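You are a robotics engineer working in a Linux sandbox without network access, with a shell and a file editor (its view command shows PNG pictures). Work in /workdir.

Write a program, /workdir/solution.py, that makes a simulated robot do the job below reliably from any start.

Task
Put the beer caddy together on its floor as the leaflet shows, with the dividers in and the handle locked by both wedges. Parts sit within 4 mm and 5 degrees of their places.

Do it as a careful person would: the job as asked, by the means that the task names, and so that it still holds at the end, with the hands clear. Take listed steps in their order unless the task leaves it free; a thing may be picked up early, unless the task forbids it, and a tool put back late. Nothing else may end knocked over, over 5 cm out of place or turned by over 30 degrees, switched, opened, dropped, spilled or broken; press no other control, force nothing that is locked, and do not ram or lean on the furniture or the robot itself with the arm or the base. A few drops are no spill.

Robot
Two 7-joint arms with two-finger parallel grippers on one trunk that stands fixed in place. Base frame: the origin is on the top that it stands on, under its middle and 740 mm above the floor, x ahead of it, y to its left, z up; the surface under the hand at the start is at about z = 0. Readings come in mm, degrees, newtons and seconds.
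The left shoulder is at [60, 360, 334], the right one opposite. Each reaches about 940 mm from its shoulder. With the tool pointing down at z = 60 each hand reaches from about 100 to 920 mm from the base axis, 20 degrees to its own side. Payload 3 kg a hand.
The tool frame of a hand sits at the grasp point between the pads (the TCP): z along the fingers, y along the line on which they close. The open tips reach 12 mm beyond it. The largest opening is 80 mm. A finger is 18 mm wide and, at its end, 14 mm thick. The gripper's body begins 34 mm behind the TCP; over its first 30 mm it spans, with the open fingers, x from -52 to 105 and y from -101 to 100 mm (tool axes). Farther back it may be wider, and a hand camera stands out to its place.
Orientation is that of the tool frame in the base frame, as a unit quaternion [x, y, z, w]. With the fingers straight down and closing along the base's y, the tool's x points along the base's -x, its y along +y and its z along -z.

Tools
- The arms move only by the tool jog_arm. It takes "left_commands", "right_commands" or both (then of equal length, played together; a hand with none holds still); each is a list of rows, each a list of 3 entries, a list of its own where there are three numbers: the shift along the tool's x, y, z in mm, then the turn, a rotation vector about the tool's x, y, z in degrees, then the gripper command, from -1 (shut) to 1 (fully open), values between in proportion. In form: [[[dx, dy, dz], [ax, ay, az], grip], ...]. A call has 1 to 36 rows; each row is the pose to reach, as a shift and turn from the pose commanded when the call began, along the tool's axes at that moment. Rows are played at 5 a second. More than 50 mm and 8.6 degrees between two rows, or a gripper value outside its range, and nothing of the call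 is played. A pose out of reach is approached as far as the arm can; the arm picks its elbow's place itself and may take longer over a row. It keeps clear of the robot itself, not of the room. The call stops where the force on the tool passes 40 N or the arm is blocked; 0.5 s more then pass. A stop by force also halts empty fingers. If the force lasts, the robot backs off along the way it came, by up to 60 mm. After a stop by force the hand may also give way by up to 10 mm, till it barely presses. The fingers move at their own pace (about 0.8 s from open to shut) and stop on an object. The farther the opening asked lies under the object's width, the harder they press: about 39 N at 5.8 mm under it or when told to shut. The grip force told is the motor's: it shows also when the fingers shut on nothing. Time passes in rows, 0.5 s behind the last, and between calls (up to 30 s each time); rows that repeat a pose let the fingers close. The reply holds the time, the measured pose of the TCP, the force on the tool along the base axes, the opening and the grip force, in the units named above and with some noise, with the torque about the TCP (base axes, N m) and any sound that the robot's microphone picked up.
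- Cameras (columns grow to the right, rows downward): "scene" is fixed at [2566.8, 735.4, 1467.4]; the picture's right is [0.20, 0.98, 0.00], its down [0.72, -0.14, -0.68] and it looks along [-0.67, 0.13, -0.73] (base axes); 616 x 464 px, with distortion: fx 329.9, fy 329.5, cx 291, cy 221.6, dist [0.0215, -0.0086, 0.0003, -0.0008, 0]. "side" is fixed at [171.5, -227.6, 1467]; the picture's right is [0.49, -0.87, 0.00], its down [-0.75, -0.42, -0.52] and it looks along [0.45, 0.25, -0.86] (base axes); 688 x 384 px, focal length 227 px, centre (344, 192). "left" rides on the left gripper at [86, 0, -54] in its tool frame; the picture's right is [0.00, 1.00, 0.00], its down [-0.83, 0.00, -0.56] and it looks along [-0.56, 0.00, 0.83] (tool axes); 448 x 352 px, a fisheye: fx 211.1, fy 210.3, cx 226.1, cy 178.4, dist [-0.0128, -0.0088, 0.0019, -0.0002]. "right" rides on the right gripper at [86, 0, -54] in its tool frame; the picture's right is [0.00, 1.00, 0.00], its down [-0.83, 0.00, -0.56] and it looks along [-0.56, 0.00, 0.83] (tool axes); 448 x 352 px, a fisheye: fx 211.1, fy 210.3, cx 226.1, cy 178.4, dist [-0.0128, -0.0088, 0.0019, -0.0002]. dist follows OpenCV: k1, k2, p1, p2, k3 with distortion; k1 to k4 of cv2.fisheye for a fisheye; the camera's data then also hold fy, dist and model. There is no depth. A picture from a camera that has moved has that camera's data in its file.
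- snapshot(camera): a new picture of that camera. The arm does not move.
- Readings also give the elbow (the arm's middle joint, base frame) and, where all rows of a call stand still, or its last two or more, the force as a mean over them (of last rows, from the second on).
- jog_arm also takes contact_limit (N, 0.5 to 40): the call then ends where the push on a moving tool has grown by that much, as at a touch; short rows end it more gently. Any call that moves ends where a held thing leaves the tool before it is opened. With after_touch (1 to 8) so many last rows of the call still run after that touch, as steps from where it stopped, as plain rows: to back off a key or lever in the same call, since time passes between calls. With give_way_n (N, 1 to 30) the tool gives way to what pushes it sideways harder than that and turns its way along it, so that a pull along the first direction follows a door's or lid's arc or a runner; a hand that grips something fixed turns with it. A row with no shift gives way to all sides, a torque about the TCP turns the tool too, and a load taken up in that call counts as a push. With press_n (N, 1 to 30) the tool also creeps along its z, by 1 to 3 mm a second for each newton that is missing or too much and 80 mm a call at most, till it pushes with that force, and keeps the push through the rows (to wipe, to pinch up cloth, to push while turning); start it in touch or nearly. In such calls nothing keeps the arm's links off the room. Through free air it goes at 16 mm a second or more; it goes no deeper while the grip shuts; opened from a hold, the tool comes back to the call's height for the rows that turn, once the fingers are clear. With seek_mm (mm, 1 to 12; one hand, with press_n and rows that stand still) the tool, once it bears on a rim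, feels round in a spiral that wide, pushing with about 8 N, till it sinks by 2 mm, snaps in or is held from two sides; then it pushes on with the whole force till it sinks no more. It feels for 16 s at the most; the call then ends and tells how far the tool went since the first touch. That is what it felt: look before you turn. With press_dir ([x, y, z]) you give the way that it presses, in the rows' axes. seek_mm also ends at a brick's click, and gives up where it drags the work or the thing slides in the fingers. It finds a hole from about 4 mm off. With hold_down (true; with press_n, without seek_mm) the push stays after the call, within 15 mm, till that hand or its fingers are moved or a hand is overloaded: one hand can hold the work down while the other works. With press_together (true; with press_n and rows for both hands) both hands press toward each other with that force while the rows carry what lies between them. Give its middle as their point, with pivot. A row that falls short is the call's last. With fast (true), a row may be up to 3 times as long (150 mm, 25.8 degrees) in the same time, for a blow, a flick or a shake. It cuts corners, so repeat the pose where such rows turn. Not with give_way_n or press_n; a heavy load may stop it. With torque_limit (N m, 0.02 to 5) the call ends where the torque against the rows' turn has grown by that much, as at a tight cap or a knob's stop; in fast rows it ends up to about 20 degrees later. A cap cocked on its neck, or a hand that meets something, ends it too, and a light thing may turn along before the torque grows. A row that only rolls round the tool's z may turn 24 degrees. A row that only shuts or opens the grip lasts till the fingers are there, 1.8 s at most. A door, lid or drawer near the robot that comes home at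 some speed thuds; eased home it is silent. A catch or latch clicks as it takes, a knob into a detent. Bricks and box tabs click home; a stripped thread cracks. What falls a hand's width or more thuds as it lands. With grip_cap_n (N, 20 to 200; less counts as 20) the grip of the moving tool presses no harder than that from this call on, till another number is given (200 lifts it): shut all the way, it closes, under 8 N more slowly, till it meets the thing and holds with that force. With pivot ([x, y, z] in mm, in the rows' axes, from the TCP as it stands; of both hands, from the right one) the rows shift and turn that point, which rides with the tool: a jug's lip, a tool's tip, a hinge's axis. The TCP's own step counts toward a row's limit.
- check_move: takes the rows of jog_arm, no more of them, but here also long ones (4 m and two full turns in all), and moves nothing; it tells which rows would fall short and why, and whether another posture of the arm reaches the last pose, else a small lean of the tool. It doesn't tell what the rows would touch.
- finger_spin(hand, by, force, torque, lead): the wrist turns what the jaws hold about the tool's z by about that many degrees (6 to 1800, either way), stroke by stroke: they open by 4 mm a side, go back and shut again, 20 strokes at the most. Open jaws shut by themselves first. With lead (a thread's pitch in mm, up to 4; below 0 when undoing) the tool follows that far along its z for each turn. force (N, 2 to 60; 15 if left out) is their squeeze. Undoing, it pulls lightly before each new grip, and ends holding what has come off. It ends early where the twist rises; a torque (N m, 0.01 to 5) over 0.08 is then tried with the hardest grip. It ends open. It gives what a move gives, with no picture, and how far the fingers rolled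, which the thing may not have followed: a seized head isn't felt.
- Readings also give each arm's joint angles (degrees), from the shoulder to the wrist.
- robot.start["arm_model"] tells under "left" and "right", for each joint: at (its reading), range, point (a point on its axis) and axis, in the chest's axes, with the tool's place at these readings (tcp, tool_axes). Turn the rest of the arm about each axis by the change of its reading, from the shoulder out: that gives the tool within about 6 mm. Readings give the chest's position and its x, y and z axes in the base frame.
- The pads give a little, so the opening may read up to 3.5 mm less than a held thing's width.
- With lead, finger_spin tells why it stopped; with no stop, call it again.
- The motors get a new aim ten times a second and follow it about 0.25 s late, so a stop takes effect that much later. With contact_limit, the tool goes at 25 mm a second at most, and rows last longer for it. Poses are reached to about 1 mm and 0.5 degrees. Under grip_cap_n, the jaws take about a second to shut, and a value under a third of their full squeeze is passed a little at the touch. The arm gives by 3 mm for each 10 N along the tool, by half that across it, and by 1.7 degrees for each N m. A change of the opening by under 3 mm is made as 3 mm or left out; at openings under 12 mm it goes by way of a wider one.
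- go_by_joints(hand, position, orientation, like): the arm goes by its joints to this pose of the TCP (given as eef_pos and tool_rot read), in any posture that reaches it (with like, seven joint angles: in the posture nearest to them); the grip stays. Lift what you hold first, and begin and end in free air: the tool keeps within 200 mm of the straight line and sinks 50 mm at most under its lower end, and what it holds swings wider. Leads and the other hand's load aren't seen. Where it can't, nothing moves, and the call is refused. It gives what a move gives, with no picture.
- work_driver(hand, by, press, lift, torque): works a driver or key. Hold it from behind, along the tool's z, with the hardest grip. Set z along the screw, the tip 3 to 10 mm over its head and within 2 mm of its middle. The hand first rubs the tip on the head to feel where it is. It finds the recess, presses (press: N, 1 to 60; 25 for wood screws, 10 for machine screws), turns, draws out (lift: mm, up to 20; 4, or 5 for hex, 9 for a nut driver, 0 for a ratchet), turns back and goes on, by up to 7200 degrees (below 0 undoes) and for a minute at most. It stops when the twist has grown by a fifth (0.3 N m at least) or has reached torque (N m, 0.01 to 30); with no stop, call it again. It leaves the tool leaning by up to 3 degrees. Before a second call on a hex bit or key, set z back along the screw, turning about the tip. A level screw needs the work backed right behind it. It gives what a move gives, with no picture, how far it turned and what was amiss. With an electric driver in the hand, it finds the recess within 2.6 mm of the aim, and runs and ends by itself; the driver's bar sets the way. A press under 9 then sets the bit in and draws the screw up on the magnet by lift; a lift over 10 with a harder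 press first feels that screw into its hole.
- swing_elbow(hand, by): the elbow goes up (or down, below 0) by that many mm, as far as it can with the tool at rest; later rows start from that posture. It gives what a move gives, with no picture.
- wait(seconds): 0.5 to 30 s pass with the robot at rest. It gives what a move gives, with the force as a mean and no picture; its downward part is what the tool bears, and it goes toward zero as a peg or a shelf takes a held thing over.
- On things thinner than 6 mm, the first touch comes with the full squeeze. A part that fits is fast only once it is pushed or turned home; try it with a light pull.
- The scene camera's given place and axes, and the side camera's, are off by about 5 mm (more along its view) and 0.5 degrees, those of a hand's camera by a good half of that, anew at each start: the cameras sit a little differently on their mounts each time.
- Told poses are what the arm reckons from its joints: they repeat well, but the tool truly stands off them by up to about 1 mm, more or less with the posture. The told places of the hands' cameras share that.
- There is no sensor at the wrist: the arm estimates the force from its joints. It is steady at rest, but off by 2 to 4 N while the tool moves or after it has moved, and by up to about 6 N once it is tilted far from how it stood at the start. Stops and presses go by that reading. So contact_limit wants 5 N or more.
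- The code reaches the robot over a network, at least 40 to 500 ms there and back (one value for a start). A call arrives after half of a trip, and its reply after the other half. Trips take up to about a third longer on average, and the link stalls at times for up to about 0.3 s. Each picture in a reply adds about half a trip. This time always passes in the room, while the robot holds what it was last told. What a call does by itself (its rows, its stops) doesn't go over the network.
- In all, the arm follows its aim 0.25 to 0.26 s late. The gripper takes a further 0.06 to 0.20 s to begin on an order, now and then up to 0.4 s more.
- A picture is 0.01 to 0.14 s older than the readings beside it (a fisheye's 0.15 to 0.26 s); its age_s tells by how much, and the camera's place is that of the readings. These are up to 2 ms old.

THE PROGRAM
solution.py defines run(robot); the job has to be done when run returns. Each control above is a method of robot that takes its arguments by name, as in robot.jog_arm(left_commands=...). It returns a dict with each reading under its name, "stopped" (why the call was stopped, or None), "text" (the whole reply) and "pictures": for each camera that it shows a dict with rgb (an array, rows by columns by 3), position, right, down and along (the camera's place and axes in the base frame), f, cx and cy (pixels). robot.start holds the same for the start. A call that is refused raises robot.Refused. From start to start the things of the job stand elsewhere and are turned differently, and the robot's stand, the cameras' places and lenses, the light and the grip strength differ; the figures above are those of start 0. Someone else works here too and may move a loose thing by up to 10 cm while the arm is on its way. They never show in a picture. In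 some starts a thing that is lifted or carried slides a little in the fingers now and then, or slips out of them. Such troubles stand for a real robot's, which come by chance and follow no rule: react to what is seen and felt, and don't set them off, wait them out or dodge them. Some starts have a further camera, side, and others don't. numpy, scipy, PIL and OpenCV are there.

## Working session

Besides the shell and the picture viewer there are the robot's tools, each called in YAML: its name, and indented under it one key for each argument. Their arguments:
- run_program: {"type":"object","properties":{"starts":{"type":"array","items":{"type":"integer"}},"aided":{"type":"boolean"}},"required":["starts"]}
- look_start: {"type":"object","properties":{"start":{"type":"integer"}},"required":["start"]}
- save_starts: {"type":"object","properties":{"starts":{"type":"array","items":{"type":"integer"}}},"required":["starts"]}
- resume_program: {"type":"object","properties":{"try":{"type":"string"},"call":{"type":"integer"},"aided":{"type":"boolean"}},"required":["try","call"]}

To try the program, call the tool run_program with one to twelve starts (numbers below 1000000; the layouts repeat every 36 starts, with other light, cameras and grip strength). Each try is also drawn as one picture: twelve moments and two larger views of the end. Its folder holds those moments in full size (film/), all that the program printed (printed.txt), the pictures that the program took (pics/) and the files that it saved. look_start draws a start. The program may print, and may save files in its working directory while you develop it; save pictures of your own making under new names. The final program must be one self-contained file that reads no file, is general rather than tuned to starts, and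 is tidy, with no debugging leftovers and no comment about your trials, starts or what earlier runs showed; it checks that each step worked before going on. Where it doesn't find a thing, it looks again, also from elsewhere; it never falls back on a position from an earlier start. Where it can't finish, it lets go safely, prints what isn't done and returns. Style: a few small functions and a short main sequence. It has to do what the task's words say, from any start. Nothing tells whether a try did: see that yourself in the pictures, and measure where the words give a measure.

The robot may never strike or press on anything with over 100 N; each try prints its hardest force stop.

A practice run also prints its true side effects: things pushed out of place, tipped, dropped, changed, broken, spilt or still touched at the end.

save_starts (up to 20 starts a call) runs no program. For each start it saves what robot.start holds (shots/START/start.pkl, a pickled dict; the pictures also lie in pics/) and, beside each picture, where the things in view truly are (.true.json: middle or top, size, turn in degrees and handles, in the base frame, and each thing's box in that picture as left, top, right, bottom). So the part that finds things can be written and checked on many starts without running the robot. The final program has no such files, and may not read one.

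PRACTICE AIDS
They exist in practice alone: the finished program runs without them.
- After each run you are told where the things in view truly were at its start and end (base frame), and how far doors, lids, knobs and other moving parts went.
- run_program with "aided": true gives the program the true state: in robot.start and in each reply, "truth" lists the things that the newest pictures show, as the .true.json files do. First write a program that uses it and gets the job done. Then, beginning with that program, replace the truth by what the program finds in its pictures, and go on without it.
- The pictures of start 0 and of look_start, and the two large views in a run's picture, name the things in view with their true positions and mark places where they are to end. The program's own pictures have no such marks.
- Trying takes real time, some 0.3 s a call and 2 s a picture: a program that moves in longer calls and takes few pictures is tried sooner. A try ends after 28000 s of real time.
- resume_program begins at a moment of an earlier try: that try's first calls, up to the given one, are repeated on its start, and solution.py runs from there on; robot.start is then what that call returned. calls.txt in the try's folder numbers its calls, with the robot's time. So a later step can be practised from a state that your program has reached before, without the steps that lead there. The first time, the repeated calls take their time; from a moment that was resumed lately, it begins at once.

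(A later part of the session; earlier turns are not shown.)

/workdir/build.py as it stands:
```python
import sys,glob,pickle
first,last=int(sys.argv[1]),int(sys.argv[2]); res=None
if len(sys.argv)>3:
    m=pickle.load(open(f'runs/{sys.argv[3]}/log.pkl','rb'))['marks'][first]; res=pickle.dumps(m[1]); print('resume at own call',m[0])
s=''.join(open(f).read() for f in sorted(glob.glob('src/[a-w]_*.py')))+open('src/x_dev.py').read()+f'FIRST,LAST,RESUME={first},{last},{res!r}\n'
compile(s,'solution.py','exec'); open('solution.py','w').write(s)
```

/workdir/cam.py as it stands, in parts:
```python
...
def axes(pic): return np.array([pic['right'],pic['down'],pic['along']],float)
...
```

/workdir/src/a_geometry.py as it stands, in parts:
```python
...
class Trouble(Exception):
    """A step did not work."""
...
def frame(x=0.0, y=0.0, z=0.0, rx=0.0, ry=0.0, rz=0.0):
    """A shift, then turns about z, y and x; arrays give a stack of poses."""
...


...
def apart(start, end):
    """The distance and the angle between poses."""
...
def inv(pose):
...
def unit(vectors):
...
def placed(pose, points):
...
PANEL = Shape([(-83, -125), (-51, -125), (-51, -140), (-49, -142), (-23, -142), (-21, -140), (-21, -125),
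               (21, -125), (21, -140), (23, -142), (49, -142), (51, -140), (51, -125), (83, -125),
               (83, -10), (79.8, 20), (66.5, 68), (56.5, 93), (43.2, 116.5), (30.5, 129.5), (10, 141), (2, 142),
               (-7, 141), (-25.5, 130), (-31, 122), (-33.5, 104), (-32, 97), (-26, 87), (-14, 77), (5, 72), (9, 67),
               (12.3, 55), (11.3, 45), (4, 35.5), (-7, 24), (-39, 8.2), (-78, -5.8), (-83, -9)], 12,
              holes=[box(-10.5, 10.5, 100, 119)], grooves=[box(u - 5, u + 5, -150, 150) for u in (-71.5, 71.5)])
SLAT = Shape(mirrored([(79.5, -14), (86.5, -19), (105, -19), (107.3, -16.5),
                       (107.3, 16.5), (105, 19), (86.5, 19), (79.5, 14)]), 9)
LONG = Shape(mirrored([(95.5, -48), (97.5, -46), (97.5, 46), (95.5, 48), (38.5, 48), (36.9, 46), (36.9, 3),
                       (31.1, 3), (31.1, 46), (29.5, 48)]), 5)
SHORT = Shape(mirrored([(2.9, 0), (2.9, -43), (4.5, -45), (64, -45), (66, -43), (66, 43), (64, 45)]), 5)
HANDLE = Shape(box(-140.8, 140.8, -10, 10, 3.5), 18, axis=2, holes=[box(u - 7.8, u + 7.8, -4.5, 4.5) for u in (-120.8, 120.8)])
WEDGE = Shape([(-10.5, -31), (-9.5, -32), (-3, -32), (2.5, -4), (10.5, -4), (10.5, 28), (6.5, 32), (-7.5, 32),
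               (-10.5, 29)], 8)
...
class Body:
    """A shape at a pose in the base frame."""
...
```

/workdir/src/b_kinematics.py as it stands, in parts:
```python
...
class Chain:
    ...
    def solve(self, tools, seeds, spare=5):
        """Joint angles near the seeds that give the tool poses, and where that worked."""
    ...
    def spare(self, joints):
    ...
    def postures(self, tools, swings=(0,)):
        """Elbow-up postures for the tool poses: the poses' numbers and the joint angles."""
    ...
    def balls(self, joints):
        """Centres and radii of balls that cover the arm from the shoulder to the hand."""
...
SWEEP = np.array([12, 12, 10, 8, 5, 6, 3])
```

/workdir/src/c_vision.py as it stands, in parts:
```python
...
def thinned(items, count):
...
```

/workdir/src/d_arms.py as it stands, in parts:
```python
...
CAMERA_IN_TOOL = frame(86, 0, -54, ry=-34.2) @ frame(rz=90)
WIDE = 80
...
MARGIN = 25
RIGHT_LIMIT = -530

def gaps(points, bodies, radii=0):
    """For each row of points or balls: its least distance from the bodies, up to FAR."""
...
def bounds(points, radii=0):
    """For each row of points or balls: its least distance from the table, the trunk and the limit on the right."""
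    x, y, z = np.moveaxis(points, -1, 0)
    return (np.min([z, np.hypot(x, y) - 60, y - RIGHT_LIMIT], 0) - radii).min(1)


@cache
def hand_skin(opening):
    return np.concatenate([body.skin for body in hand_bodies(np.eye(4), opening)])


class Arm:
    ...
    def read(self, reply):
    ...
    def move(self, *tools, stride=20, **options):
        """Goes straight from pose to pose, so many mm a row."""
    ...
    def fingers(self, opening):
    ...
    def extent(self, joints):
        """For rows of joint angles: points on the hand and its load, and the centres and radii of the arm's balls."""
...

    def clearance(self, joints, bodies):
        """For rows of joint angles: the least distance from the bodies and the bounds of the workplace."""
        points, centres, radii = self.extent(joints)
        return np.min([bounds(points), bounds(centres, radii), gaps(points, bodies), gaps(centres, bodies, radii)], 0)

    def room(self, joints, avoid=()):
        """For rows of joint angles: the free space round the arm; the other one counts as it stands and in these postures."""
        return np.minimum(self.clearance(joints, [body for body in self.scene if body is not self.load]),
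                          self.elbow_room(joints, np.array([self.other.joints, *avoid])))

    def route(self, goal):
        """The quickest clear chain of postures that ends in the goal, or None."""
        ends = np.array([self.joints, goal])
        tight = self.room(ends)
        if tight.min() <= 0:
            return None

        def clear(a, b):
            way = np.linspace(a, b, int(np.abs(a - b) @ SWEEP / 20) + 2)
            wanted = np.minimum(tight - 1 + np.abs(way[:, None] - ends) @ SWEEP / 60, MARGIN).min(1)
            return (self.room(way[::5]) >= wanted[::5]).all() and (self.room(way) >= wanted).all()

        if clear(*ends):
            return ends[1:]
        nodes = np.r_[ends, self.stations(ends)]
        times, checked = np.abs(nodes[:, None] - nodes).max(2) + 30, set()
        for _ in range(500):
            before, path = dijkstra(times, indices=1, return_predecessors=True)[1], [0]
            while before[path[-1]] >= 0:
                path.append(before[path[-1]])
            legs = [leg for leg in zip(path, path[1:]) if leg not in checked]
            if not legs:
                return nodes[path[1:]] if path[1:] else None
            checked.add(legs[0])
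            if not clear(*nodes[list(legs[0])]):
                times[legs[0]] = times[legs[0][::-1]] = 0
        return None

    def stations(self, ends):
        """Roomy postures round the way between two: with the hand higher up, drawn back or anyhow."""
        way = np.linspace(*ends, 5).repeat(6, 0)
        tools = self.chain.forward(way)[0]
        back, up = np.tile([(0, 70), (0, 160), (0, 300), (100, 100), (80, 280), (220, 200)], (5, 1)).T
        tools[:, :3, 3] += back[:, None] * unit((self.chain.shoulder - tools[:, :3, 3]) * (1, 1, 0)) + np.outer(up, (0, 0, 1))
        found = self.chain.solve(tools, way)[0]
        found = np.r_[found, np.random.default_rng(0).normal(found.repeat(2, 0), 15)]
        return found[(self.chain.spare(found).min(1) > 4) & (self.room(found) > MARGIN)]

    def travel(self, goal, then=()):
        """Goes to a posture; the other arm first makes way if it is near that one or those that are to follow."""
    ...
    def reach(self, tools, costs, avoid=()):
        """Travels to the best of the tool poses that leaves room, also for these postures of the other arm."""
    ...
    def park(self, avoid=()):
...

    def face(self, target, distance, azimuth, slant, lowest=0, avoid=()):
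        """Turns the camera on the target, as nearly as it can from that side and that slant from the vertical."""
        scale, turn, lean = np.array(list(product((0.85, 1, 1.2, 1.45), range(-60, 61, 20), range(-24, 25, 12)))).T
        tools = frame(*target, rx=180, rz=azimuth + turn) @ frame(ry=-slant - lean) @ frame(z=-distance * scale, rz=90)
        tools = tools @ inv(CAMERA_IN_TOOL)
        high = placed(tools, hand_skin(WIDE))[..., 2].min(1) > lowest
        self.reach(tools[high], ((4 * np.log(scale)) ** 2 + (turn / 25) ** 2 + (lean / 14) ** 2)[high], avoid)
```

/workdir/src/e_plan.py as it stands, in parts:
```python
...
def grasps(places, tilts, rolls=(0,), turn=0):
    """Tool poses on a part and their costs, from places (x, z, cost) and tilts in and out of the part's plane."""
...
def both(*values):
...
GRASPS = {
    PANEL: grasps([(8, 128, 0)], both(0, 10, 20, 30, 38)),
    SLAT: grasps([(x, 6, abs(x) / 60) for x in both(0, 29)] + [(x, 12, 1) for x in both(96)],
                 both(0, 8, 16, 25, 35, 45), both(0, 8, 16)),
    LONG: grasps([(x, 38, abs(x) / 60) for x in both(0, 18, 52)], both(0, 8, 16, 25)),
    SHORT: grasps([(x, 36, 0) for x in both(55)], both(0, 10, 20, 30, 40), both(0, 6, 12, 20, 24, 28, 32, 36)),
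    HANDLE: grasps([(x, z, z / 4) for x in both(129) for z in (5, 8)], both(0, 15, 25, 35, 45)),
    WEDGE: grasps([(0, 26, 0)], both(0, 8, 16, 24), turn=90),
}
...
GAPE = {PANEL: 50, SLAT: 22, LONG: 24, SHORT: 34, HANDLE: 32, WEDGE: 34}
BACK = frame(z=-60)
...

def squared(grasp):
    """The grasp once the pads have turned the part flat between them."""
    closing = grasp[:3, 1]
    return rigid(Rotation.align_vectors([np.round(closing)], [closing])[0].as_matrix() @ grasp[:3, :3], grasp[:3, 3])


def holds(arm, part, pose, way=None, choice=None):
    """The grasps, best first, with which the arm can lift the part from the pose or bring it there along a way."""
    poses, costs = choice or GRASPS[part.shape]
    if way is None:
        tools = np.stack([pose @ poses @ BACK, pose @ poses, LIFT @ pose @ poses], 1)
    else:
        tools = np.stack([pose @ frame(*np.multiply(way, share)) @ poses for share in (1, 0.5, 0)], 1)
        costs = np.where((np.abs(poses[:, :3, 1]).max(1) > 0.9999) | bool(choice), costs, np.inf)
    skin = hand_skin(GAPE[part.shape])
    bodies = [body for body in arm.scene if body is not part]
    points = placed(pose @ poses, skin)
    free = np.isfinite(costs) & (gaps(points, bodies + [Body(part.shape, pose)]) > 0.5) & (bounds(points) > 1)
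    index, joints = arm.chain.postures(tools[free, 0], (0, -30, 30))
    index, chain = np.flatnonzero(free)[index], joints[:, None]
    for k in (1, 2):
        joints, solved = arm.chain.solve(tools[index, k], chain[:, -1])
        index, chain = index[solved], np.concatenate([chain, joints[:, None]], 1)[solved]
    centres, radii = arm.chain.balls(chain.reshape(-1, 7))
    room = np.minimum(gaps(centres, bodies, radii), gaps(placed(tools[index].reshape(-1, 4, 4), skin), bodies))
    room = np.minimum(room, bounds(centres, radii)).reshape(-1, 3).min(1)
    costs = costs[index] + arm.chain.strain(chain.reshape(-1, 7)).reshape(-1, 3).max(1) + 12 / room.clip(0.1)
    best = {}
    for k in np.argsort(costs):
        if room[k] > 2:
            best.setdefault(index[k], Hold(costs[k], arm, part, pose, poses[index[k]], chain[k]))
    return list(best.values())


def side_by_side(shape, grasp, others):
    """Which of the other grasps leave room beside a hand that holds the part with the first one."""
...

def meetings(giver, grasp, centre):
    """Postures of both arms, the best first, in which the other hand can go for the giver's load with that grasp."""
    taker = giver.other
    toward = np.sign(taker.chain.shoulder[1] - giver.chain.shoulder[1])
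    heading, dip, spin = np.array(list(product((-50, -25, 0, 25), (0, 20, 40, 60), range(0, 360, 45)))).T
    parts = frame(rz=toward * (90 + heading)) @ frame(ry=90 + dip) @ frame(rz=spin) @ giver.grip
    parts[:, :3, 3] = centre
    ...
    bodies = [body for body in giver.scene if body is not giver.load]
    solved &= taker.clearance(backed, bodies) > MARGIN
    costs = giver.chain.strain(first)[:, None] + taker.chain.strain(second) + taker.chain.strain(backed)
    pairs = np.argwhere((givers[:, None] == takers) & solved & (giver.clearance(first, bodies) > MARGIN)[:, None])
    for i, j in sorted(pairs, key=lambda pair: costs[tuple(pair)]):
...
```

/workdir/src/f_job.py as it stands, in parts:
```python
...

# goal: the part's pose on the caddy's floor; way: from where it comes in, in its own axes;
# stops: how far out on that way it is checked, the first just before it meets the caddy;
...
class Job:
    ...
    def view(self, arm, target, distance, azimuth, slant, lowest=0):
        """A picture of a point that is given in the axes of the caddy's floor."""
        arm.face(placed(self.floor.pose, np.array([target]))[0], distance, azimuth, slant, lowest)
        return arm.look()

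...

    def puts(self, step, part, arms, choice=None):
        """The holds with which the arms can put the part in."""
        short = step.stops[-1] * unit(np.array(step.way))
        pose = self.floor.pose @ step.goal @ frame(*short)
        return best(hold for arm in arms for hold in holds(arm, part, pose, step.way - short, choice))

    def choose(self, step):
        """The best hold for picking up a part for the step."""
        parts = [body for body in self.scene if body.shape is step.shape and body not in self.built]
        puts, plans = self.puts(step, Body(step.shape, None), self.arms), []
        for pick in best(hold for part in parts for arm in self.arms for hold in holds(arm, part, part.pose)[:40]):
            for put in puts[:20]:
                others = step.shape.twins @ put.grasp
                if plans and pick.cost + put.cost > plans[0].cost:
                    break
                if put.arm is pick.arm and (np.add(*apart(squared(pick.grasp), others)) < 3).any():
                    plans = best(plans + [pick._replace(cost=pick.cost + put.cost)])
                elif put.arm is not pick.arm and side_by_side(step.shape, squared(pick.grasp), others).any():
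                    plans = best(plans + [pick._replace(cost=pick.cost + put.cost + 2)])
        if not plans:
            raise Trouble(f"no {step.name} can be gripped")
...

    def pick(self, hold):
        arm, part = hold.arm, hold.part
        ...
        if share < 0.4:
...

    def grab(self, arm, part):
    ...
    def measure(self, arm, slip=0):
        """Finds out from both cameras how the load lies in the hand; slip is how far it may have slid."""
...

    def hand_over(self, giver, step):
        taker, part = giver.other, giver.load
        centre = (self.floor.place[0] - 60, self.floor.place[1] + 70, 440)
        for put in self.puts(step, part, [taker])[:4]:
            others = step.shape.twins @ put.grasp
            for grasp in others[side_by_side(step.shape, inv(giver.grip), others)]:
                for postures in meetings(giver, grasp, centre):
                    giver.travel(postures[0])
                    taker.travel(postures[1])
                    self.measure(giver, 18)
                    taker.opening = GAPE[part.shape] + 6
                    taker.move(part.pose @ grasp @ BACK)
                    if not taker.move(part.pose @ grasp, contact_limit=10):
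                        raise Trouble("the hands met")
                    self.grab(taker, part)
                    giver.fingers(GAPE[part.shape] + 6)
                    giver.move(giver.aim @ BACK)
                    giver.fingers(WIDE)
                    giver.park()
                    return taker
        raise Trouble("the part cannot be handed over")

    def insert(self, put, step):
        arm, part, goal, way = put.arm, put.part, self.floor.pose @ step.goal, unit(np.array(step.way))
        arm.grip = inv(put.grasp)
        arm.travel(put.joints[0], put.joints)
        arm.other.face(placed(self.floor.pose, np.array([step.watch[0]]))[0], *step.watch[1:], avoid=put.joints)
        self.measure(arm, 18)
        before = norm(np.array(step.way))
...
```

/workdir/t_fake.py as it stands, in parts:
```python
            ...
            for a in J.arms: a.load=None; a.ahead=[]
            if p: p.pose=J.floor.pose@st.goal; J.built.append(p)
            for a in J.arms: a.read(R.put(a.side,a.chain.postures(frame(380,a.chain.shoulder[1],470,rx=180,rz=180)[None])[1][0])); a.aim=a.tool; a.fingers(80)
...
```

```bash
cd /workdir && python - <<'E'
s=open('src/f_job.py').read()
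a=s.index('# goal: the part'); b=s.index('KIT = ')
s=s[:a]+'''# goals: the part's pose on the caddy's floor, or equal ones; way: from where it comes in, in its own axes;
# stops: how far out on that way it is checked, the first just before it meets the caddy;
# watch: target, distance, side and slant for the other hand's camera, in the part's axes.
Step = namedtuple("Step", "name shape goals way stops watch")
STEPS = [
    *(Step("end panel", PANEL, [frame(108 * end, 0, 134, rz=90 * end)], (0, 0, 55), (20, 9, 0),
           ((0, 8, -84), 240, 90 - 45 * end, 50)) for end in (1, -1)),
    *(Step("slat", SLAT, [frame(0, 71.5 * side, z, rz=90 - 90 * side)], (0, 0, 245 - z), (192 - z, 155 - z, 138 - z, 0),
           ((0, 0, 120 - z), 280, -90, 52)) for z in (28, 66, 104) for side in (-1, 1)),
    Step("long divider", LONG, [frame(0, 0, 51)], (0, 0, 290), (10, 0), ((0, 0, 40), 280, -90, 40)),
    *(Step("short divider", SHORT, [frame(34 * end, 0, 54, rz=90 * end)], (0, 0, 150), (120, 92, 75, 34),
           ((0, 0, 86), 280, 0, 50)) for end in (1, -1)),
    Step("handle", HANDLE, frame(0, 0, 243.2, rz=(0, 180)), (-280, 0, 0), (259, 244, 44, 28, 0), ((-114, 0, 0), 200, 240, 65)),
    *(Step("wedge", WEDGE, [frame(124.6 * end, 0, 256, rz=90 - 90 * end)], (0, 0, 75), (32, 22, 10),
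           ((0, 0, 9), 190, 40 * end, 65)) for end in (-1, 1)),
]
'''+s[b:]
a=s.index('    def puts(self'); b=s.index('    def pick(self')
s=s[:a]+'''    def puts(self, step, part, arms, choice=None):
        """The holds with which the arms can put the part in."""
        short = step.stops[-1] * unit(np.array(step.way))
        return best(hold._replace(pose=goal) for arm in arms for goal in self.floor.pose @ step.goals
                    for hold in holds(arm, part, goal @ frame(*short), step.way - short, choice))

    def choose(self, step):
        """The best hold for picking up a part for the step."""
        parts = [body for body in self.scene if body.shape is step.shape and body not in self.built]
        puts, plans = self.puts(step, Body(step.shape, None), self.arms), []
        for pick in best(hold for part in parts for arm in self.arms for hold in holds(arm, part, part.pose)):
            if not puts or plans and pick.cost + puts[0].cost > plans[0].cost:
                break
            costs = [cost for cost, _ in next_grasps(pick.arm, squared(pick.grasp), puts)]
            plans = best(plans + [pick._replace(cost=pick.cost + min(costs, default=np.inf))])
        if not plans or plans[0].cost == np.inf:
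            raise Trouble(f"no {step.name} can be gripped")
        return plans[0]

'''+s[b:]
a=s.index('    def hand_over(self'); b=s.index('    def insert(self')
s=s[:a]+'''    def hand_over(self, giver, step):
        taker, part = giver.other, giver.load
        choices = next_grasps(giver, inv(giver.grip), self.puts(step, part, self.arms))
        centre = self.floor.place + (-60, 70, 430)
        for grasp, *postures in ((grasp, *pair) for _, grasp in choices if grasp is not None for pair in meetings(giver, grasp, centre)):
            giver.travel(postures[0])
            taker.travel(postures[1])
            self.measure(giver, 18)
            taker.opening = GAPE[part.shape] + 6
            taker.move(part.pose @ grasp @ BACK)
            if not taker.move(part.pose @ grasp, contact_limit=10):
                raise Trouble("the hands met")
            self.grab(taker, part)
            giver.fingers(GAPE[part.shape] + 6)
            giver.move(giver.aim @ BACK)
            giver.fingers(WIDE)
            giver.park()
            return taker
        raise Trouble("the part cannot be handed over")

'''+s[b:]
s=s.replace("put.arm, put.part, self.floor.pose @ step.goal, unit","put.arm, put.part, put.pose, unit")
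s=s.replace('''        arm.other.face(placed(self.floor.pose, np.array([step.watch[0]]))[0], *step.watch[1:], avoid=put.joints)
''','''        arm.other.face(goal, *step.watch, avoid=put.joints)
''')
s=s.replace('''        """A picture of a point that is given in the axes of the caddy's floor."""
        arm.face(placed(self.floor.pose, np.array([target]))[0], distance, azimuth, slant, lowest)
''','''        """A picture of a point that is given in the axes of the caddy's floor."""
        arm.face(self.floor.pose, target, distance, azimuth, slant, lowest)
''')
open('src/f_job.py','w').write(s)

s=open('src/d_arms.py').read()
a=s.index('    def face(self')
s=s[:a]+'''    def face(self, pose, target, distance, side, slant, lowest=0, avoid=()):
        """Turns the camera on a target in the pose's axes, as nearly as it can from that side and slant from the vertical."""
        scale, turn, lean = np.array(list(product((0.85, 1, 1.2, 1.5), range(-180, 180, 20), range(-30, 16, 15)))).T
        tools = pose @ frame(*target, rx=180, rz=side + turn) @ frame(ry=-slant - lean) @ frame(z=-distance * scale, rz=90)
        tools = tools @ inv(CAMERA_IN_TOOL)
        high = placed(tools, hand_skin(WIDE))[..., 2].min(1) > lowest
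        self.reach(tools[high], ((4 * np.log(scale)) ** 2 + (turn / 30) ** 2 + (lean / 14) ** 2)[high], avoid)
'''
s=s.replace('''    return (np.min([z, np.hypot(x, y) - 60, y - RIGHT_LIMIT], 0) - radii).min(1)''','''    shoulders = np.maximum(np.hypot(x - 60, np.abs(y) - 360) - 85, z - 430) + 1000 * np.any(radii)
    return (np.min([z, np.hypot(x, y) - 60, y - RIGHT_LIMIT, shoulders], 0) - radii).min(1)''')
s=s.replace('''        back, up = np.tile([(0, 70), (0, 160), (0, 300), (100, 100), (80, 280), (220, 200)], (5, 1)).T
        tools[:, :3, 3] += back[:, None] * unit((self.chain.shoulder - tools[:, :3, 3]) * (1, 1, 0)) + np.outer(up, (0, 0, 1))
        found = self.chain.solve(tools, way)[0]
''','''        back, near, up = np.tile([(120, 0, 0), (0, 0, 70), (0, 0, 160), (0, 0, 300), (0, 100, 100), (150, 80, 150), (0, 220, 200)], (5, 1)).T
        tools[:, :3, 3] += near[:, None] * unit((self.chain.shoulder - tools[:, :3, 3]) * (1, 1, 0))
        found = self.chain.solve(frame(z=up) @ tools @ frame(z=-back), way)[0]
''').replace("way = np.linspace(*ends, 5).repeat(6, 0)","way = np.linspace(*ends, 5).repeat(7, 0)")
open('src/d_arms.py','w').write(s)

s=open('src/e_plan.py').read()
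s=s.replace("both(0, 8, 16, 24), turn=90)","both(0, 4, 8, 12, 16, 19, 22, 26), turn=90)").replace("(0, -30, 30))","(0, -20, 20, -45, 45))")
s=s.replace("both(0, 10, 20, 30, 40), both(0, 6, 12, 20, 24, 28, 32, 36))","both(0, 10, 20, 28, 34, 40), both(0, 6, 12, 18, 23, 28, 33))")
s=s.replace('''def meetings(''','''def next_grasps(arm, grasp, puts):
    """What the other hand is to grip next, None for nothing, so that this grasp leads to one of the puts; cheapest first."""
    found = []
    for put in puts[:16]:
        shape = put.part.shape
        wanted = shape.twins @ put.grasp
        if put.arm is not arm:
            found += [(put.cost + 2, other) for other in wanted[side_by_side(shape, grasp, wanted)]]
        elif (np.add(*apart(grasp, wanted)) < 3).any():
            found.append((put.cost, None))
    for put in [] if found else puts[:3]:
        poses, costs = GRASPS[shape]
        poses = (shape.twins[:, None] @ poses[square(poses)]).reshape(-1, 4, 4)
        poses = thinned(poses, 60)
        poses = poses[side_by_side(shape, grasp, poses)]
        for wanted in shape.twins @ put.grasp:
            found += [(put.cost + 6, other) for other in poses[side_by_side(shape, wanted, poses)]]
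    return sorted(found, key=lambda choice: choice[0])


def meetings(''')
s=s.replace("np.where((np.abs(poses[:, :3, 1]).max(1) > 0.9999) | bool(choice)","np.where(square(poses) | bool(choice)")
s=s.replace('''def squared(''','''def square(grasps):
    return np.abs(grasps[:, :3, 1]).max(1) > 0.9999


def squared(''')
open('src/e_plan.py','w').write(s)
s=open('t_fake.py').read()
s=s.replace("st.goal;","st.goals[0];")
open('t_fake.py','w').write(s)
E
(python t_fake.py 0 > tmp/a.txt 2>&1 &  python t_fake.py 18 > tmp/b.txt 2>&1; wait); cat tmp/a.txt tmp/b.txt
```

```text
===== 0
0 end panel   pick [ 850. -300.] r c0.7 u8 lean[-10.  -0.] cam[-1.  0.] | put r c0.3 u8 lean[ -0. -10.] cam[-0. -1.] | 2s robot 39
1 end panel   pick [ 270. -300.] l c0.5 u8 lean[-0. -0.] cam[-1.  0.] | put l c0.2 u8 lean[-0.  0.] cam[-0.  1.] | 8s robot 77
2 slat   pick [ 338. -110.] r c6.1 u-29 lean[0. 8.] cam[ 0. -1.] | put r c1.5 u-29 lean[ 8. -0.] cam[-1.  0.] | 17s robot 123
3 slat   pick [ 376. -110.] r c4.9 u-96 lean[0. 0.] cam[ 0. -1.] | put l c0.9 u-29 lean[0. 0.] cam[ 1. -0.] | 19s robot 181
4 slat   pick [ 300. -110.] l c6.8 u-96 lean[-0. 35.] cam[-0.  1.] | put r c0.9 u0 lean[16.  0.] cam[-1. -0.] | 11s robot 239
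5 slat   pick [ 819. -131.] r c6.8 u96 lean[  0. -25.] cam[ 0. -1.] | put l c0.9 u0 lean[-16.  -0.] cam[ 1. -0.] | 8s robot 306
6 slat   pick [ 744. -110.] l c7.5 u-96 lean[-0.  8.] cam[-0.  1.] | put r c0.9 u0 lean[16.  0.] cam[-1.  0.] | 8s robot 364
7 slat   pick [ 782. -110.] l c4.8 u-96 lean[-0. 16.] cam[-0.  1.] | put r c1.1 u0 lean[-0. -0.] cam[-1. -0.] | 9s robot 425
8 long divider   pick [ 225. -120.] l c3.3 u18 lean[-0. -0.] cam[-0.  1.] | put l c2.4 u-18 lean[ 0. -0.] cam[ 1. -0.] | 3s robot 460
9 short divider   pick [ 875. -130.] r c8.5 u55 lean[ -6. -20.] cam[-0.  1.] | put r c3.6 u-55 lean[ -0. -20.] cam[0. 1.] | 7s robot 503
10 short divider   pick [ 921. -130.] r c15.9 u55 lean[-23. -34.] cam[-0.  1.] | put r c3.3 u-55 lean[-0. 34.] cam[ 0. -1.] | 5s robot 545
11 handle   pick [582. -15.] r c10.0 u129 lean[-35.   5.] cam[ 1. -0.] | put l c2.4 u-129 lean[-0.  0.] cam[1. 0.] | 
   room [50.  25.2] 62 [[  63.   -9.   -4.  118.  -26.   74. -140.]
 [  72.    3.    9.  127.   -1.   50.  -99.]] [[ 388.  -36.  417.]
 [ 151. -165.  257.]] other [ 350. -340.  470.]

   TROUBLE there is no clear way for the left arm ['ins', 'insert', 'trav', 'travel']
8s robot 574
12 wedge   pick [ 730. -285.] r c4.3 u0 lean[-0. -4.] cam[0. 1.] | put r c3.0 u-0 lean[0. 4.] cam[-0. -1.] | 2s robot 612
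13 wedge   pick [ 390. -285.] r c4.4 u0 lean[-0. -4.] cam[0. 1.] | put r c3.0 u0 lean[-0.  4.] cam[ 0. -1.] | 
   room [20.99 23.22] 51 [[ 16.  -6.  -2. 168.  12.  18.  92.]
 [ 25.  19.  -7.  88.  -1.  74. -72.]] [[ 390. -285.  112.]
 [ 685. -165.  366.]] other [350. 380. 470.]

   TROUBLE there is no clear way for the right arm ['ins', 'insert', 'trav', 'travel']
3s robot 626
===== 18
0 end panel   pick [ 850. -400.] r c0.7 u8 lean[-10.  -0.] cam[-1.  0.] | put r c0.3 u8 lean[ -0. -10.] cam[-0. -1.] | 1s robot 40
1 end panel   pick [ 270. -400.] r c1.6 u8 lean[20. -0.] cam[-1.  0.] | put r c0.4 u8 lean[  0. -20.] cam[-0.  1.] | 1s robot 75
2 slat   pick [ 271. -195.] l c5.8 u-96 lean[-1. 16.] cam[-0.  1.] | put r c1.3 u0 lean[16.  0.] cam[-1. -0.] | 22s robot 140
3 slat   pick [ 338. -210.] l c5.3 u29 lean[-0. -0.] cam[-0.  1.] | put l c0.9 u-29 lean[ 0. -0.] cam[ 1. -0.] | 13s robot 187
4 slat   pick [ 376. -210.] l c4.6 u-96 lean[-0. -0.] cam[-0.  1.] | put r c0.9 u0 lean[16.  0.] cam[-1. -0.] | 16s robot 249
5 slat   pick [ 782. -210.] r c7.5 u-96 lean[0. 0.] cam[ 0. -1.] | put l c0.9 u0 lean[-16.   0.] cam[ 1. -0.] | 8s robot 307
6 slat   pick [ 744. -210.] l c5.3 u-96 lean[-0. 25.] cam[-0.  1.] | put r c0.9 u0 lean[16.  0.] cam[-1. -0.] | 10s robot 368
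7 slat   pick [ 820. -210.] r c4.6 u-96 lean[ 0. -8.] cam[ 0. -1.] | put l c0.6 u-0 lean[-0.  0.] cam[-1.  0.] | 5s robot 427
8 long divider
   TROUBLE no long divider can be gripped ['choose']
2s robot 429
9 short divider   pick [ 875. -230.] r c7.9 u55 lean[ -6. -20.] cam[-0.  1.] | put r c3.6 u-55 lean[ -0. -20.] cam[0. 1.] | 5s robot 468
10 short divider   pick [ 921. -230.] r c15.8 u55 lean[-23. -34.] cam[-0.  1.] | put r c3.3 u-55 lean[-0. 34.] cam[ 0. -1.] | 6s robot 510
11 handle   pick [ 553. -117.] l c6.0 u129 lean[0. 0.] cam[ 1. -0.] | put l c2.4 u-129 lean[ 0. -0.] cam[ 1. -0.] | 
   room [ 16.53 -24.73] 48 [[  50.   30.    0.  121.   -0.   29. -144.]
 [  69.   19.   14.  105.   -6.   57.  -95.]] [[ 428.  -84.   64.]
 [ 151. -265.  257.]] other [ 350. -340.  470.]

   TROUBLE the right arm cannot get there ['ins', 'insert', 'trav', 'travel', 'park', 'reach']
3s robot 521
12 wedge   pick [ 390. -385.] r c4.5 u0 lean[-0. -4.] cam[0. 1.] | put r c3.1 u0 lean[-0. -4.] cam[0. 1.] | 
   room [20.99 23.22] 58 [[ -2.  -7.  -2. 168.  12.  19.  75.]
 [-10. -32.  20. 143.  15.  68.  91.]] [[ 390. -385.  112.]
 [ 435. -265.  366.]] other [350. 380. 470.]

   TROUBLE there is no clear way for the right arm ['ins', 'insert', 'trav', 'travel']
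5s robot 535
13 wedge
   TROUBLE no wedge can be gripped ['choose']
1s robot 537
```

```bash
cd /workdir && python - <<'E'
s=open('src/d_arms.py').read()
s=s.replace("np.abs(y) - 360) - 85, z - 430)","np.abs(y) - 360) - 115, z - 450)")
s=s.replace('''    def route(self, goal):''','''    def route(self, goal, margin=MARGIN):''')
s=s.replace("np.minimum(tight - 1 + np.abs(way[:, None] - ends) @ SWEEP / 60, MARGIN).min(1)","np.minimum(0.7 * tight + np.abs(way[:, None] - ends) @ SWEEP / 60, margin).min(1)")
s=s.replace('''        nodes = np.r_[ends, self.stations(ends)]
''','''        nodes = self.stations(ends)
        nodes = np.r_[ends, nodes[self.room(nodes) > margin]]
''')
s=s.replace("for _ in range(500):","for _ in range(300):")
s=s.replace('''            if not legs:
                return nodes[path[1:]] if path[1:] else None
''','''            if not path[1:]:
                break
            if not legs:
                return nodes[path[1:]]
''')
s=s.replace('''[::-1]] = 0
        return None
''','''[::-1]] = 0
        return self.route(goal, 10) if margin > 10 else None
''')
s=s.replace("return found[(self.chain.spare(found).min(1) > 4) & (self.room(found) > MARGIN)]","return found[self.chain.spare(found).min(1) > 4]").replace('"""Roomy postures round','"""Postures round')
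s=s.replace("RIGHT_LIMIT = -530","RIGHT_LIMIT = -535")
open('src/d_arms.py','w').write(s)
s=open('src/e_plan.py').read()
s=s.replace("LONG: grasps([(x, 38, abs(x) / 60) for x in both(0, 18, 52)], both(0, 8, 16, 25))","LONG: grasps([(x, z, abs(x) / 60 + z / 8 - 4) for x in both(0, 18, 52, 85) for z in (38, 43)], both(0, 8, 16, 25))")
open('src/e_plan.py','w').write(s)
E
(python t_fake.py 0 26 > tmp/a.txt 2>&1 &  python t_fake.py 18 24 > tmp/b.txt 2>&1; wait); cat tmp/a.txt tmp/b.txt | grep -v "slat.*robot\|panel.*robot"
```

```text
===== 0
8 long divider   pick [ 225. -120.] l c4.8 u18 lean[-0. -0.] cam[-0.  1.] | put l c2.4 u-18 lean[ 0. -0.] cam[ 1. -0.] | 4s robot 458
9 short divider   pick [ 875. -130.] r c8.5 u55 lean[ -6. -20.] cam[-0.  1.] | put r c3.6 u-55 lean[ -0. -20.] cam[0. 1.] | 6s robot 500
10 short divider   pick [ 921. -130.] r c15.9 u55 lean[-23. -34.] cam[-0.  1.] | put r c3.3 u-55 lean[-0. 34.] cam[ 0. -1.] | 5s robot 543
11 handle   pick [582. -15.] r c10.0 u129 lean[-35.   5.] cam[ 1. -0.] | put l c2.4 u-129 lean[-0.  0.] cam[1. 0.] | 
   room [50.   -4.32] 105 [[  63.   -9.   -4.  118.  -26.   74. -140.]
 [  72.    3.    9.  127.   -1.   50.  -99.]] [[ 388.  -36.  417.]
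 [ 151. -165.  257.]] other [ 350. -340.  470.]

   TROUBLE there is no clear way for the left arm ['ins', 'insert', 'trav', 'travel']
5s robot 572
12 wedge   pick [ 730. -285.] r c4.1 u0 lean[-0. -8.] cam[0. 1.] | put r c3.0 u-0 lean[0. 8.] cam[-0. -1.] | 3s robot 608
13 wedge   pick [ 390. -285.] r c4.4 u0 lean[-0. -4.] cam[0. 1.] | put r c3.0 u0 lean[-0.  4.] cam[ 0. -1.] | 3s robot 646
===== 26
Traceback (most recent call last):
  File "/workdir/t_fake.py", line 22, in <module>
    J.right.park(); J.left.park()
    ~~~~~~~~~~~~^^
  File "/workdir/src/d_arms.py", line 199, in park
    self.reach(frame(x + ahead, y + 20, height, rx=180, rz=yaw), np.abs(ahead - 290) / 100 + height / 200, avoid)
    ~~~~~~~~~~^^^^^^^^^^^^^^^^^^^^^^^^^^^^^^^^^^^^^^^^^^^^^^^^^^^^^^^^^^^^^^^^^^^^^^^^^^^^^^^^^^^^^^^^^^^^^^^^^^^
  File "/workdir/src/d_arms.py", line 194, in reach
    raise Trouble(f"the {self.side} arm cannot get there")
dev.Trouble: the right arm cannot get there
===== 18
8 long divider
   TROUBLE no long divider can be gripped ['choose']
11s robot 430
9 short divider   pick [ 875. -230.] r c7.9 u55 lean[ -6. -20.] cam[-0.  1.] | put r c3.6 u-55 lean[ -0. -20.] cam[0. 1.] | 6s robot 469
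10 short divider   pick [ 921. -230.] r c15.8 u55 lean[-23. -34.] cam[-0.  1.] | put r c3.3 u-55 lean[-0. 34.] cam[ 0. -1.] | 5s robot 511
11 handle   pick [ 553. -117.] l c6.0 u129 lean[0. 0.] cam[ 1. -0.] | put l c2.4 u-129 lean[ 0. -0.] cam[ 1. -0.] | 
   room [ 16.53 -54.73] 104 [[  50.   30.    0.  121.   -0.   29. -144.]
 [  69.   19.   14.  105.   -6.   57.  -95.]] [[ 428.  -84.   64.]
 [ 151. -265.  257.]] other [ 350. -340.  470.]

   TROUBLE the right arm cannot get there ['ins', 'insert', 'trav', 'travel', 'park', 'reach']
3s robot 522
12 wedge   pick [ 390. -385.] r c4.5 u0 lean[-0. -4.] cam[0. 1.] | put r c3.1 u0 lean[-0. -4.] cam[0. 1.] | 3s robot 557
13 wedge
   TROUBLE no wedge can be gripped ['choose']
0s robot 559
===== 24
5 slat   pick [ 744. -110.] r c7.6 u-96 lean[0. 8.] cam[ 0. -1.] | 
   TROUBLE the right arm cannot get there ['hand_over', 'park', 'reach']
7s robot 262
8 long divider   pick [ 225. -120.] l c4.8 u18 lean[-0. -0.] cam[-0.  1.] | put l c2.4 u-18 lean[ 0. -0.] cam[ 1. -0.] | 5s robot 411
9 short divider   pick [ 875. -130.] r c9.0 u55 lean[ -5. -28.] cam[ 0. -1.] | put r c3.7 u-55 lean[ -0. -28.] cam[-0. -1.] | 5s robot 450
10 short divider   pick [ 921. -130.] r c15.9 u55 lean[-23. -34.] cam[-0.  1.] | put r c3.3 u-55 lean[-0. 34.] cam[ 0. -1.] | 4s robot 495
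11 handle   pick [548. -15.] r c8.4 u129 lean[-15.   1.] cam[ 1. -0.] | put r c5.4 u129 lean[15. -0.] cam[-1.  0.] | 3s robot 545
12 wedge   pick [ 730. -285.] r c4.1 u0 lean[-0. -8.] cam[0. 1.] | put r c3.0 u-0 lean[0. 8.] cam[-0. -1.] | 2s robot 582
13 wedge   pick [ 390. -285.] r c4.4 u0 lean[-0. -4.] cam[0. 1.] | put r c3.0 u0 lean[-0.  4.] cam[ 0. -1.] | 3s robot 620
```

```bash
cd /workdir && python - <<'E'
s=open('src/d_arms.py').read()
s=s.replace("- 115, z - 450)","- 100, z - 450)")
s=s.replace("if tight.min() <= 0:","if tight[1] <= 0:").replace("np.minimum(0.7 * tight + np.abs","np.minimum(tight - 0.2 * np.abs(tight) - 2 + np.abs")
open('src/d_arms.py','w').write(s)
s=open('src/e_plan.py').read()
s=s.replace('''    centres, radii = arm.chain.balls(chain.reshape(-1, 7))
    room = np.minimum(gaps(centres, bodies, radii), gaps(placed(tools[index].reshape(-1, 4, 4), skin), bodies))
    room = np.minimum(room, bounds(centres, radii)).reshape(-1, 3).min(1)
''','''    room = clearance(placed(tools[index].reshape(-1, 4, 4), skin), *arm.chain.balls(chain.reshape(-1, 7)), bodies)
    room = room.reshape(-1, 3).min(1)
''')
s=s.replace("taker.clearance(backed, bodies)","clearance(*taker.extent(backed), bodies)").replace("giver.clearance(first, bodies)","clearance(*giver.extent(first), bodies)")
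open('src/e_plan.py','w').write(s)
s=open('src/d_arms.py').read()
a=s.index('    def clearance(self'); b=s.index('    def room(self')
s=s[:a]+s[b:]
s=s.replace("self.clearance(joints, [","clearance(*self.extent(joints), [")
s=s.replace('''@cache
def hand_skin''','''def clearance(points, centres, radii, bodies):
    """For rows of points and balls: the least distance from the bodies and the bounds."""
    return np.min([bounds(points), bounds(centres, radii), gaps(points, bodies), gaps(centres, bodies, radii)], 0)


@cache
def hand_skin''')
open('src/d_arms.py','w').write(s)
E
python build.py 0 2
```

```text
(no output)
```

run_program:
  starts: [2,0]

```text
start 2: the program ran to its end; ended at 266 s after 134 calls; force stops 0; side effects: none; picture: runs/012_start2/film.png
truly, at the start (base frame, mm): end panel middle [850.0, -300.0, 145.0], turned 90.0 degrees; side slat middle [820.0, -110.0, 23.0], turned -90.0 degrees; side slat middle [782.0, -110.0, 23.0], turned -90.0 degrees; side slat middle [744.0, -110.0, 23.0], turned -90.0 degrees; short divider middle [875.0, -130.0, 49.0], turned -90.0 degrees; walnut wedge middle [730.0, -285.0, 36.0], turned 0.0 degrees; end panel middle [270.0, -300.0, 145.0], turned 90.0 degrees; side slat middle [376.0, -110.0, 23.0], turned -90.0 degrees; side slat middle [338.0, -110.0, 23.0], turned -90.0 degrees; side slat middle [300.0, -110.0, 23.0], turned -90.0 degrees; short divider middle [921.0, -130.0, 49.0], turned -90.0 degrees; walnut wedge middle [389.0, -285.0, 36.0], turned 180.0 degrees; long divider middle [225.0, -120.0, 52.0], turned -90.0 degrees; handle bar middle [557.0, -29.0, 9.0], turned -176.0 degrees; caddy leaflet middle [578.0, -424.0, 133.0], turned -179.0 degrees; caddy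 floor middle [560.0, -165.0, 9.0], turned 180.0 degrees
truly, at the end (base frame, mm): end panel middle [668.0, -165.0, 143.0], turned -180.0 degrees; side slat middle [820.0, -110.0, 23.0], turned -90.0 degrees; side slat middle [782.0, -110.0, 23.0], turned -90.0 degrees; side slat middle [744.0, -110.0, 23.0], turned -90.0 degrees; short divider middle [875.0, -130.0, 49.0], turned -90.0 degrees; end panel middle [452.0, -165.0, 143.0], turned 0.0 degrees; side slat middle [376.0, -110.0, 23.0], turned -90.0 degrees; side slat middle [338.0, -110.0, 23.0], turned -90.0 degrees; side slat middle [300.0, -110.0, 23.0], turned -90.0 degrees; short divider middle [921.0, -130.0, 49.0], turned -90.0 degrees; walnut wedge middle [389.0, -285.0, 36.0], turned 180.0 degrees; long divider middle [225.0, -120.0, 52.0], turned -90.0 degrees; handle bar middle [557.0, -29.0, 9.0], turned -176.0 degrees
tep 1 end panel call 88 clock 186.6 cpu 62
pick left [ 269.9 -299.5  145.6] support 0.91 moved [-0.1  0.5  0.1 -0.3  0.0  0.0]
width 11.8 force [ 1.2 -0.1 -0.2]
[0.79, 0.79, 0.51] in hand [-0.6 -0.3  0.3 -0.5  0.6  0.1] slack [ 0.1 -1.2  0.1 -0.3 -0.0 -0.2] [-0.2 -0.0 -0.1 -0.1  0.1  0.0]
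[0.81, 0.81, 0.8] in hand [-0.2 -0.1  0.5  0.0 -0.2 -0.1] slack [ 0.0 -0.9  0.1 -0.2 -0.0 -0.1] [-0.2 -0.0 -0.1 -0.1  0.1  0.1]
stop 20 nudge 0 free True [ 0.1 -1.2 -2.1] out 20.2 pose [-0.2 -0.4 20.0 -0.2 -0.1  0.0]
[0.83, 0.83, 0.82] in hand [-0.3  0.3 -0.6  0.2  0.1 -0.1] slack [-0.0 -0.7  0.3 -0.2 -0.0 -0.0] [-0.1 -0.0  0.2 -0.1  0.0  0.0]
stop 9 nudge 0 free True [ 0.7  0.3 -1.3] out 7.8 pose [-0.3 -0.1  7.7 -0.2 -0.0 -0.0]
[0.83, 0.82, 0.81] in hand [-0.2  0.4 -0.5  0.1  0.0  0.0] slack [-0.1 -0.7  0.3 -0.1 -0.0  0.0] [-0.1  0.0  0.2 -0.0  0.0  0.0]
stop 0 nudge 0 free True [ 1.5 -1.4 -0.2] out 0.2 pose [-0.3 -0.6  0.1 -0.1  0.1 -0.0]
placed [-0.4 -0.9  0.0 -0.5  0.3 -0.2] 0.82
cpu 77 cores 2

start 0: the program ran to its end; ended at 282 s after 134 calls; force stops 0; side effects: none; picture: runs/012_start0/film.png
truly, at the start (base frame, mm): end panel middle [850.0, -300.0, 145.0], turned 90.0 degrees; side slat middle [819.0, -131.0, 20.0], turned -90.0 degrees; side slat middle [782.0, -110.0, 23.0], turned -90.0 degrees; side slat middle [744.0, -110.0, 23.0], turned -90.0 degrees; short divider middle [875.0, -130.0, 49.0], turned -90.0 degrees; walnut wedge middle [730.0, -285.0, 36.0], turned 0.0 degrees; end panel middle [270.0, -300.0, 145.0], turned 90.0 degrees; side slat middle [376.0, -110.0, 23.0], turned -90.0 degrees; side slat middle [338.0, -110.0, 23.0], turned -90.0 degrees; side slat middle [300.0, -110.0, 23.0], turned -90.0 degrees; short divider middle [921.0, -130.0, 49.0], turned -90.0 degrees; walnut wedge middle [390.0, -285.0, 36.0], turned -180.0 degrees; long divider middle [225.0, -120.0, 52.0], turned -90.0 degrees; handle bar middle [582.0, -15.0, 9.0], turned 171.0 degrees; caddy leaflet middle [571.0, -422.0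, 133.0], turned 179.0 degrees; caddy floor middle [560.0, -165.0, 9.0], turned 180.0 degrees
truly, at the end (base frame, mm): end panel middle [668.0, -165.0, 143.0], turned -180.0 degrees; side slat middle [819.0, -131.0, 20.0], turned -90.0 degrees; side slat middle [782.0, -110.0, 23.0], turned -90.0 degrees; side slat middle [744.0, -110.0, 23.0], turned -90.0 degrees; short divider middle [875.0, -130.0, 49.0], turned -90.0 degrees; walnut wedge middle [730.0, -285.0, 36.0], turned 0.0 degrees; end panel middle [452.0, -165.0, 143.0], turned 0.0 degrees; side slat middle [376.0, -110.0, 23.0], turned -90.0 degrees; side slat middle [338.0, -110.0, 23.0], turned -90.0 degrees; side slat middle [300.0, -110.0, 23.0], turned -90.0 degrees; short divider middle [921.0, -130.0, 49.0], turned -90.0 degrees; walnut wedge middle [390.0, -285.0, 36.0], turned -180.0 degrees; long divider middle [225.0, -120.0, 52.0], turned -90.0 degrees; handle bar middle [582.0, -15.0, 9.0], turned 171.0 degrees
ep 1 end panel call 88 clock 190.9 cpu 40
pick left [ 270.2 -299.9  145.8] support 0.85 moved [ 0.4 -0.6  0.0 -0.1 -0.0  0.2]
width 11.8 force [-1.3 -0.5  1.2]
[0.84, 0.84, 0.84] in hand [-0.2 -0.2 -0.8 -0.3 -0.1 -0.1] slack [ 0.1 -1.1  0.1 -0.1 -0.1  0.0] [-0.1 -0.4 -0.6  0.0  0.0  0.0]
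[0.85, 0.85, 0.84] in hand [ 0.0 -0.2  0.0  0.0 -0.0 -0.1] slack [ 0.0 -0.8  0.2 -0.1 -0.1  0.0] [-0.1 -0.3 -0.7 -0.0  0.0  0.0]
stop 20 nudge 0 free True [ 0.2 -0.2 -0.8] out 19.8 pose [ 0.0 -0.5 19.7 -0.1 -0.1  0.1]
[0.86, 0.86, 0.85] in hand [-0.2  0.4  0.1  0.0 -0.0  0.1] slack [-0.2 -0.8  0.1 -0.1 -0.1  0.0] [-0.1 -0.3 -0.5  0.0  0.0  0.0]
stop 9 nudge 0 free True [-1.7  0.8 -1.0] out 8.5 pose [-0.2 -0.4  8.4 -0.1 -0.1  0.2]
[0.84, 0.83, 0.83] in hand [ 0.1 -0.0 -0.0  0.0  0.1  0.1] slack [-0.2 -0.9  0.3 -0.0 -0.1  0.0] [-0.0 -0.4 -0.4  0.0  0.0  0.0]
stop 0 nudge 0 free True [-0.5 -0.9 -0.2] out 0.2 pose [-0.2 -0.1  0.2 -0.0 -0.0  0.3]
placed [-0.3 -0.2 -0.0 -0.2  0.1 -0.1] 0.82
cpu 55 cores 2
```

```bash
cd /workdir; for r in 012_start2 012_start0; do sed -n '/== step 0/,/== step 1/p' runs/$r/printed.txt | grep -v "in hand" | cut -c1-200; done; python build.py 0 14
```

```text
== step 0 end panel call 47 clock 99.5 cpu 58
pick right [ 847.0 -300.0  145.7] support 0.88 moved [-3.2  0.5 -0.0 -0.1  0.1 -0.2]
width 11.8 force [-0.4 -0.4 -0.9]
stop 20 nudge 0 free True [-0.4 -1.4 -2.2] out 19.2 pose [-0.4  0.8 19.0  0.2  0.1 -0.1]
stop 9 nudge 0 free True [ 0.1 -1.2 -1.4] out 9.0 pose [-0.0 -0.1  8.8  0.1  0.2 -0.2]
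stop 0 nudge 0 free True [-0.8 -0.5  1.6] out 1.2 pose [0.6 0.2 1.1 0.2 0.1 0.0]
placed [ 0.7  0.6  0.7 -0.2  0.6 -0.1] 0.82
== step 1 end panel call 88 clock 186.6 cpu 62
== step 0 end panel call 47 clock 95.9 cpu 36
pick right [ 846.5 -298.8  145.5] support 0.88 moved [-3.3  1.1 -0.0 -0.2  0.1  0.0]
width 11.8 force [-0.4  1.0  0.3]
stop 20 nudge 0 free True [-0.2  0.2 -1.1] out 19.2 pose [-0.5  0.1 18.7  0.1  0.3  0.0]
stop 9 nudge 0 free True [ 2.0 -0.1 -1.8] out 8.5 pose [-0.4 -0.2  8.3  0.1 -0.2 -0.1]
stop 0 nudge 0 free True [-0.7  1.1  1.6] out 1.0 pose [-0.0  0.0  0.7  0.0  0.2 -0.1]
placed [ 0.5  0.5  0.4 -0.1  0.3 -0.0] 0.75
== step 1 end panel call 88 clock 190.9 cpu 40
```

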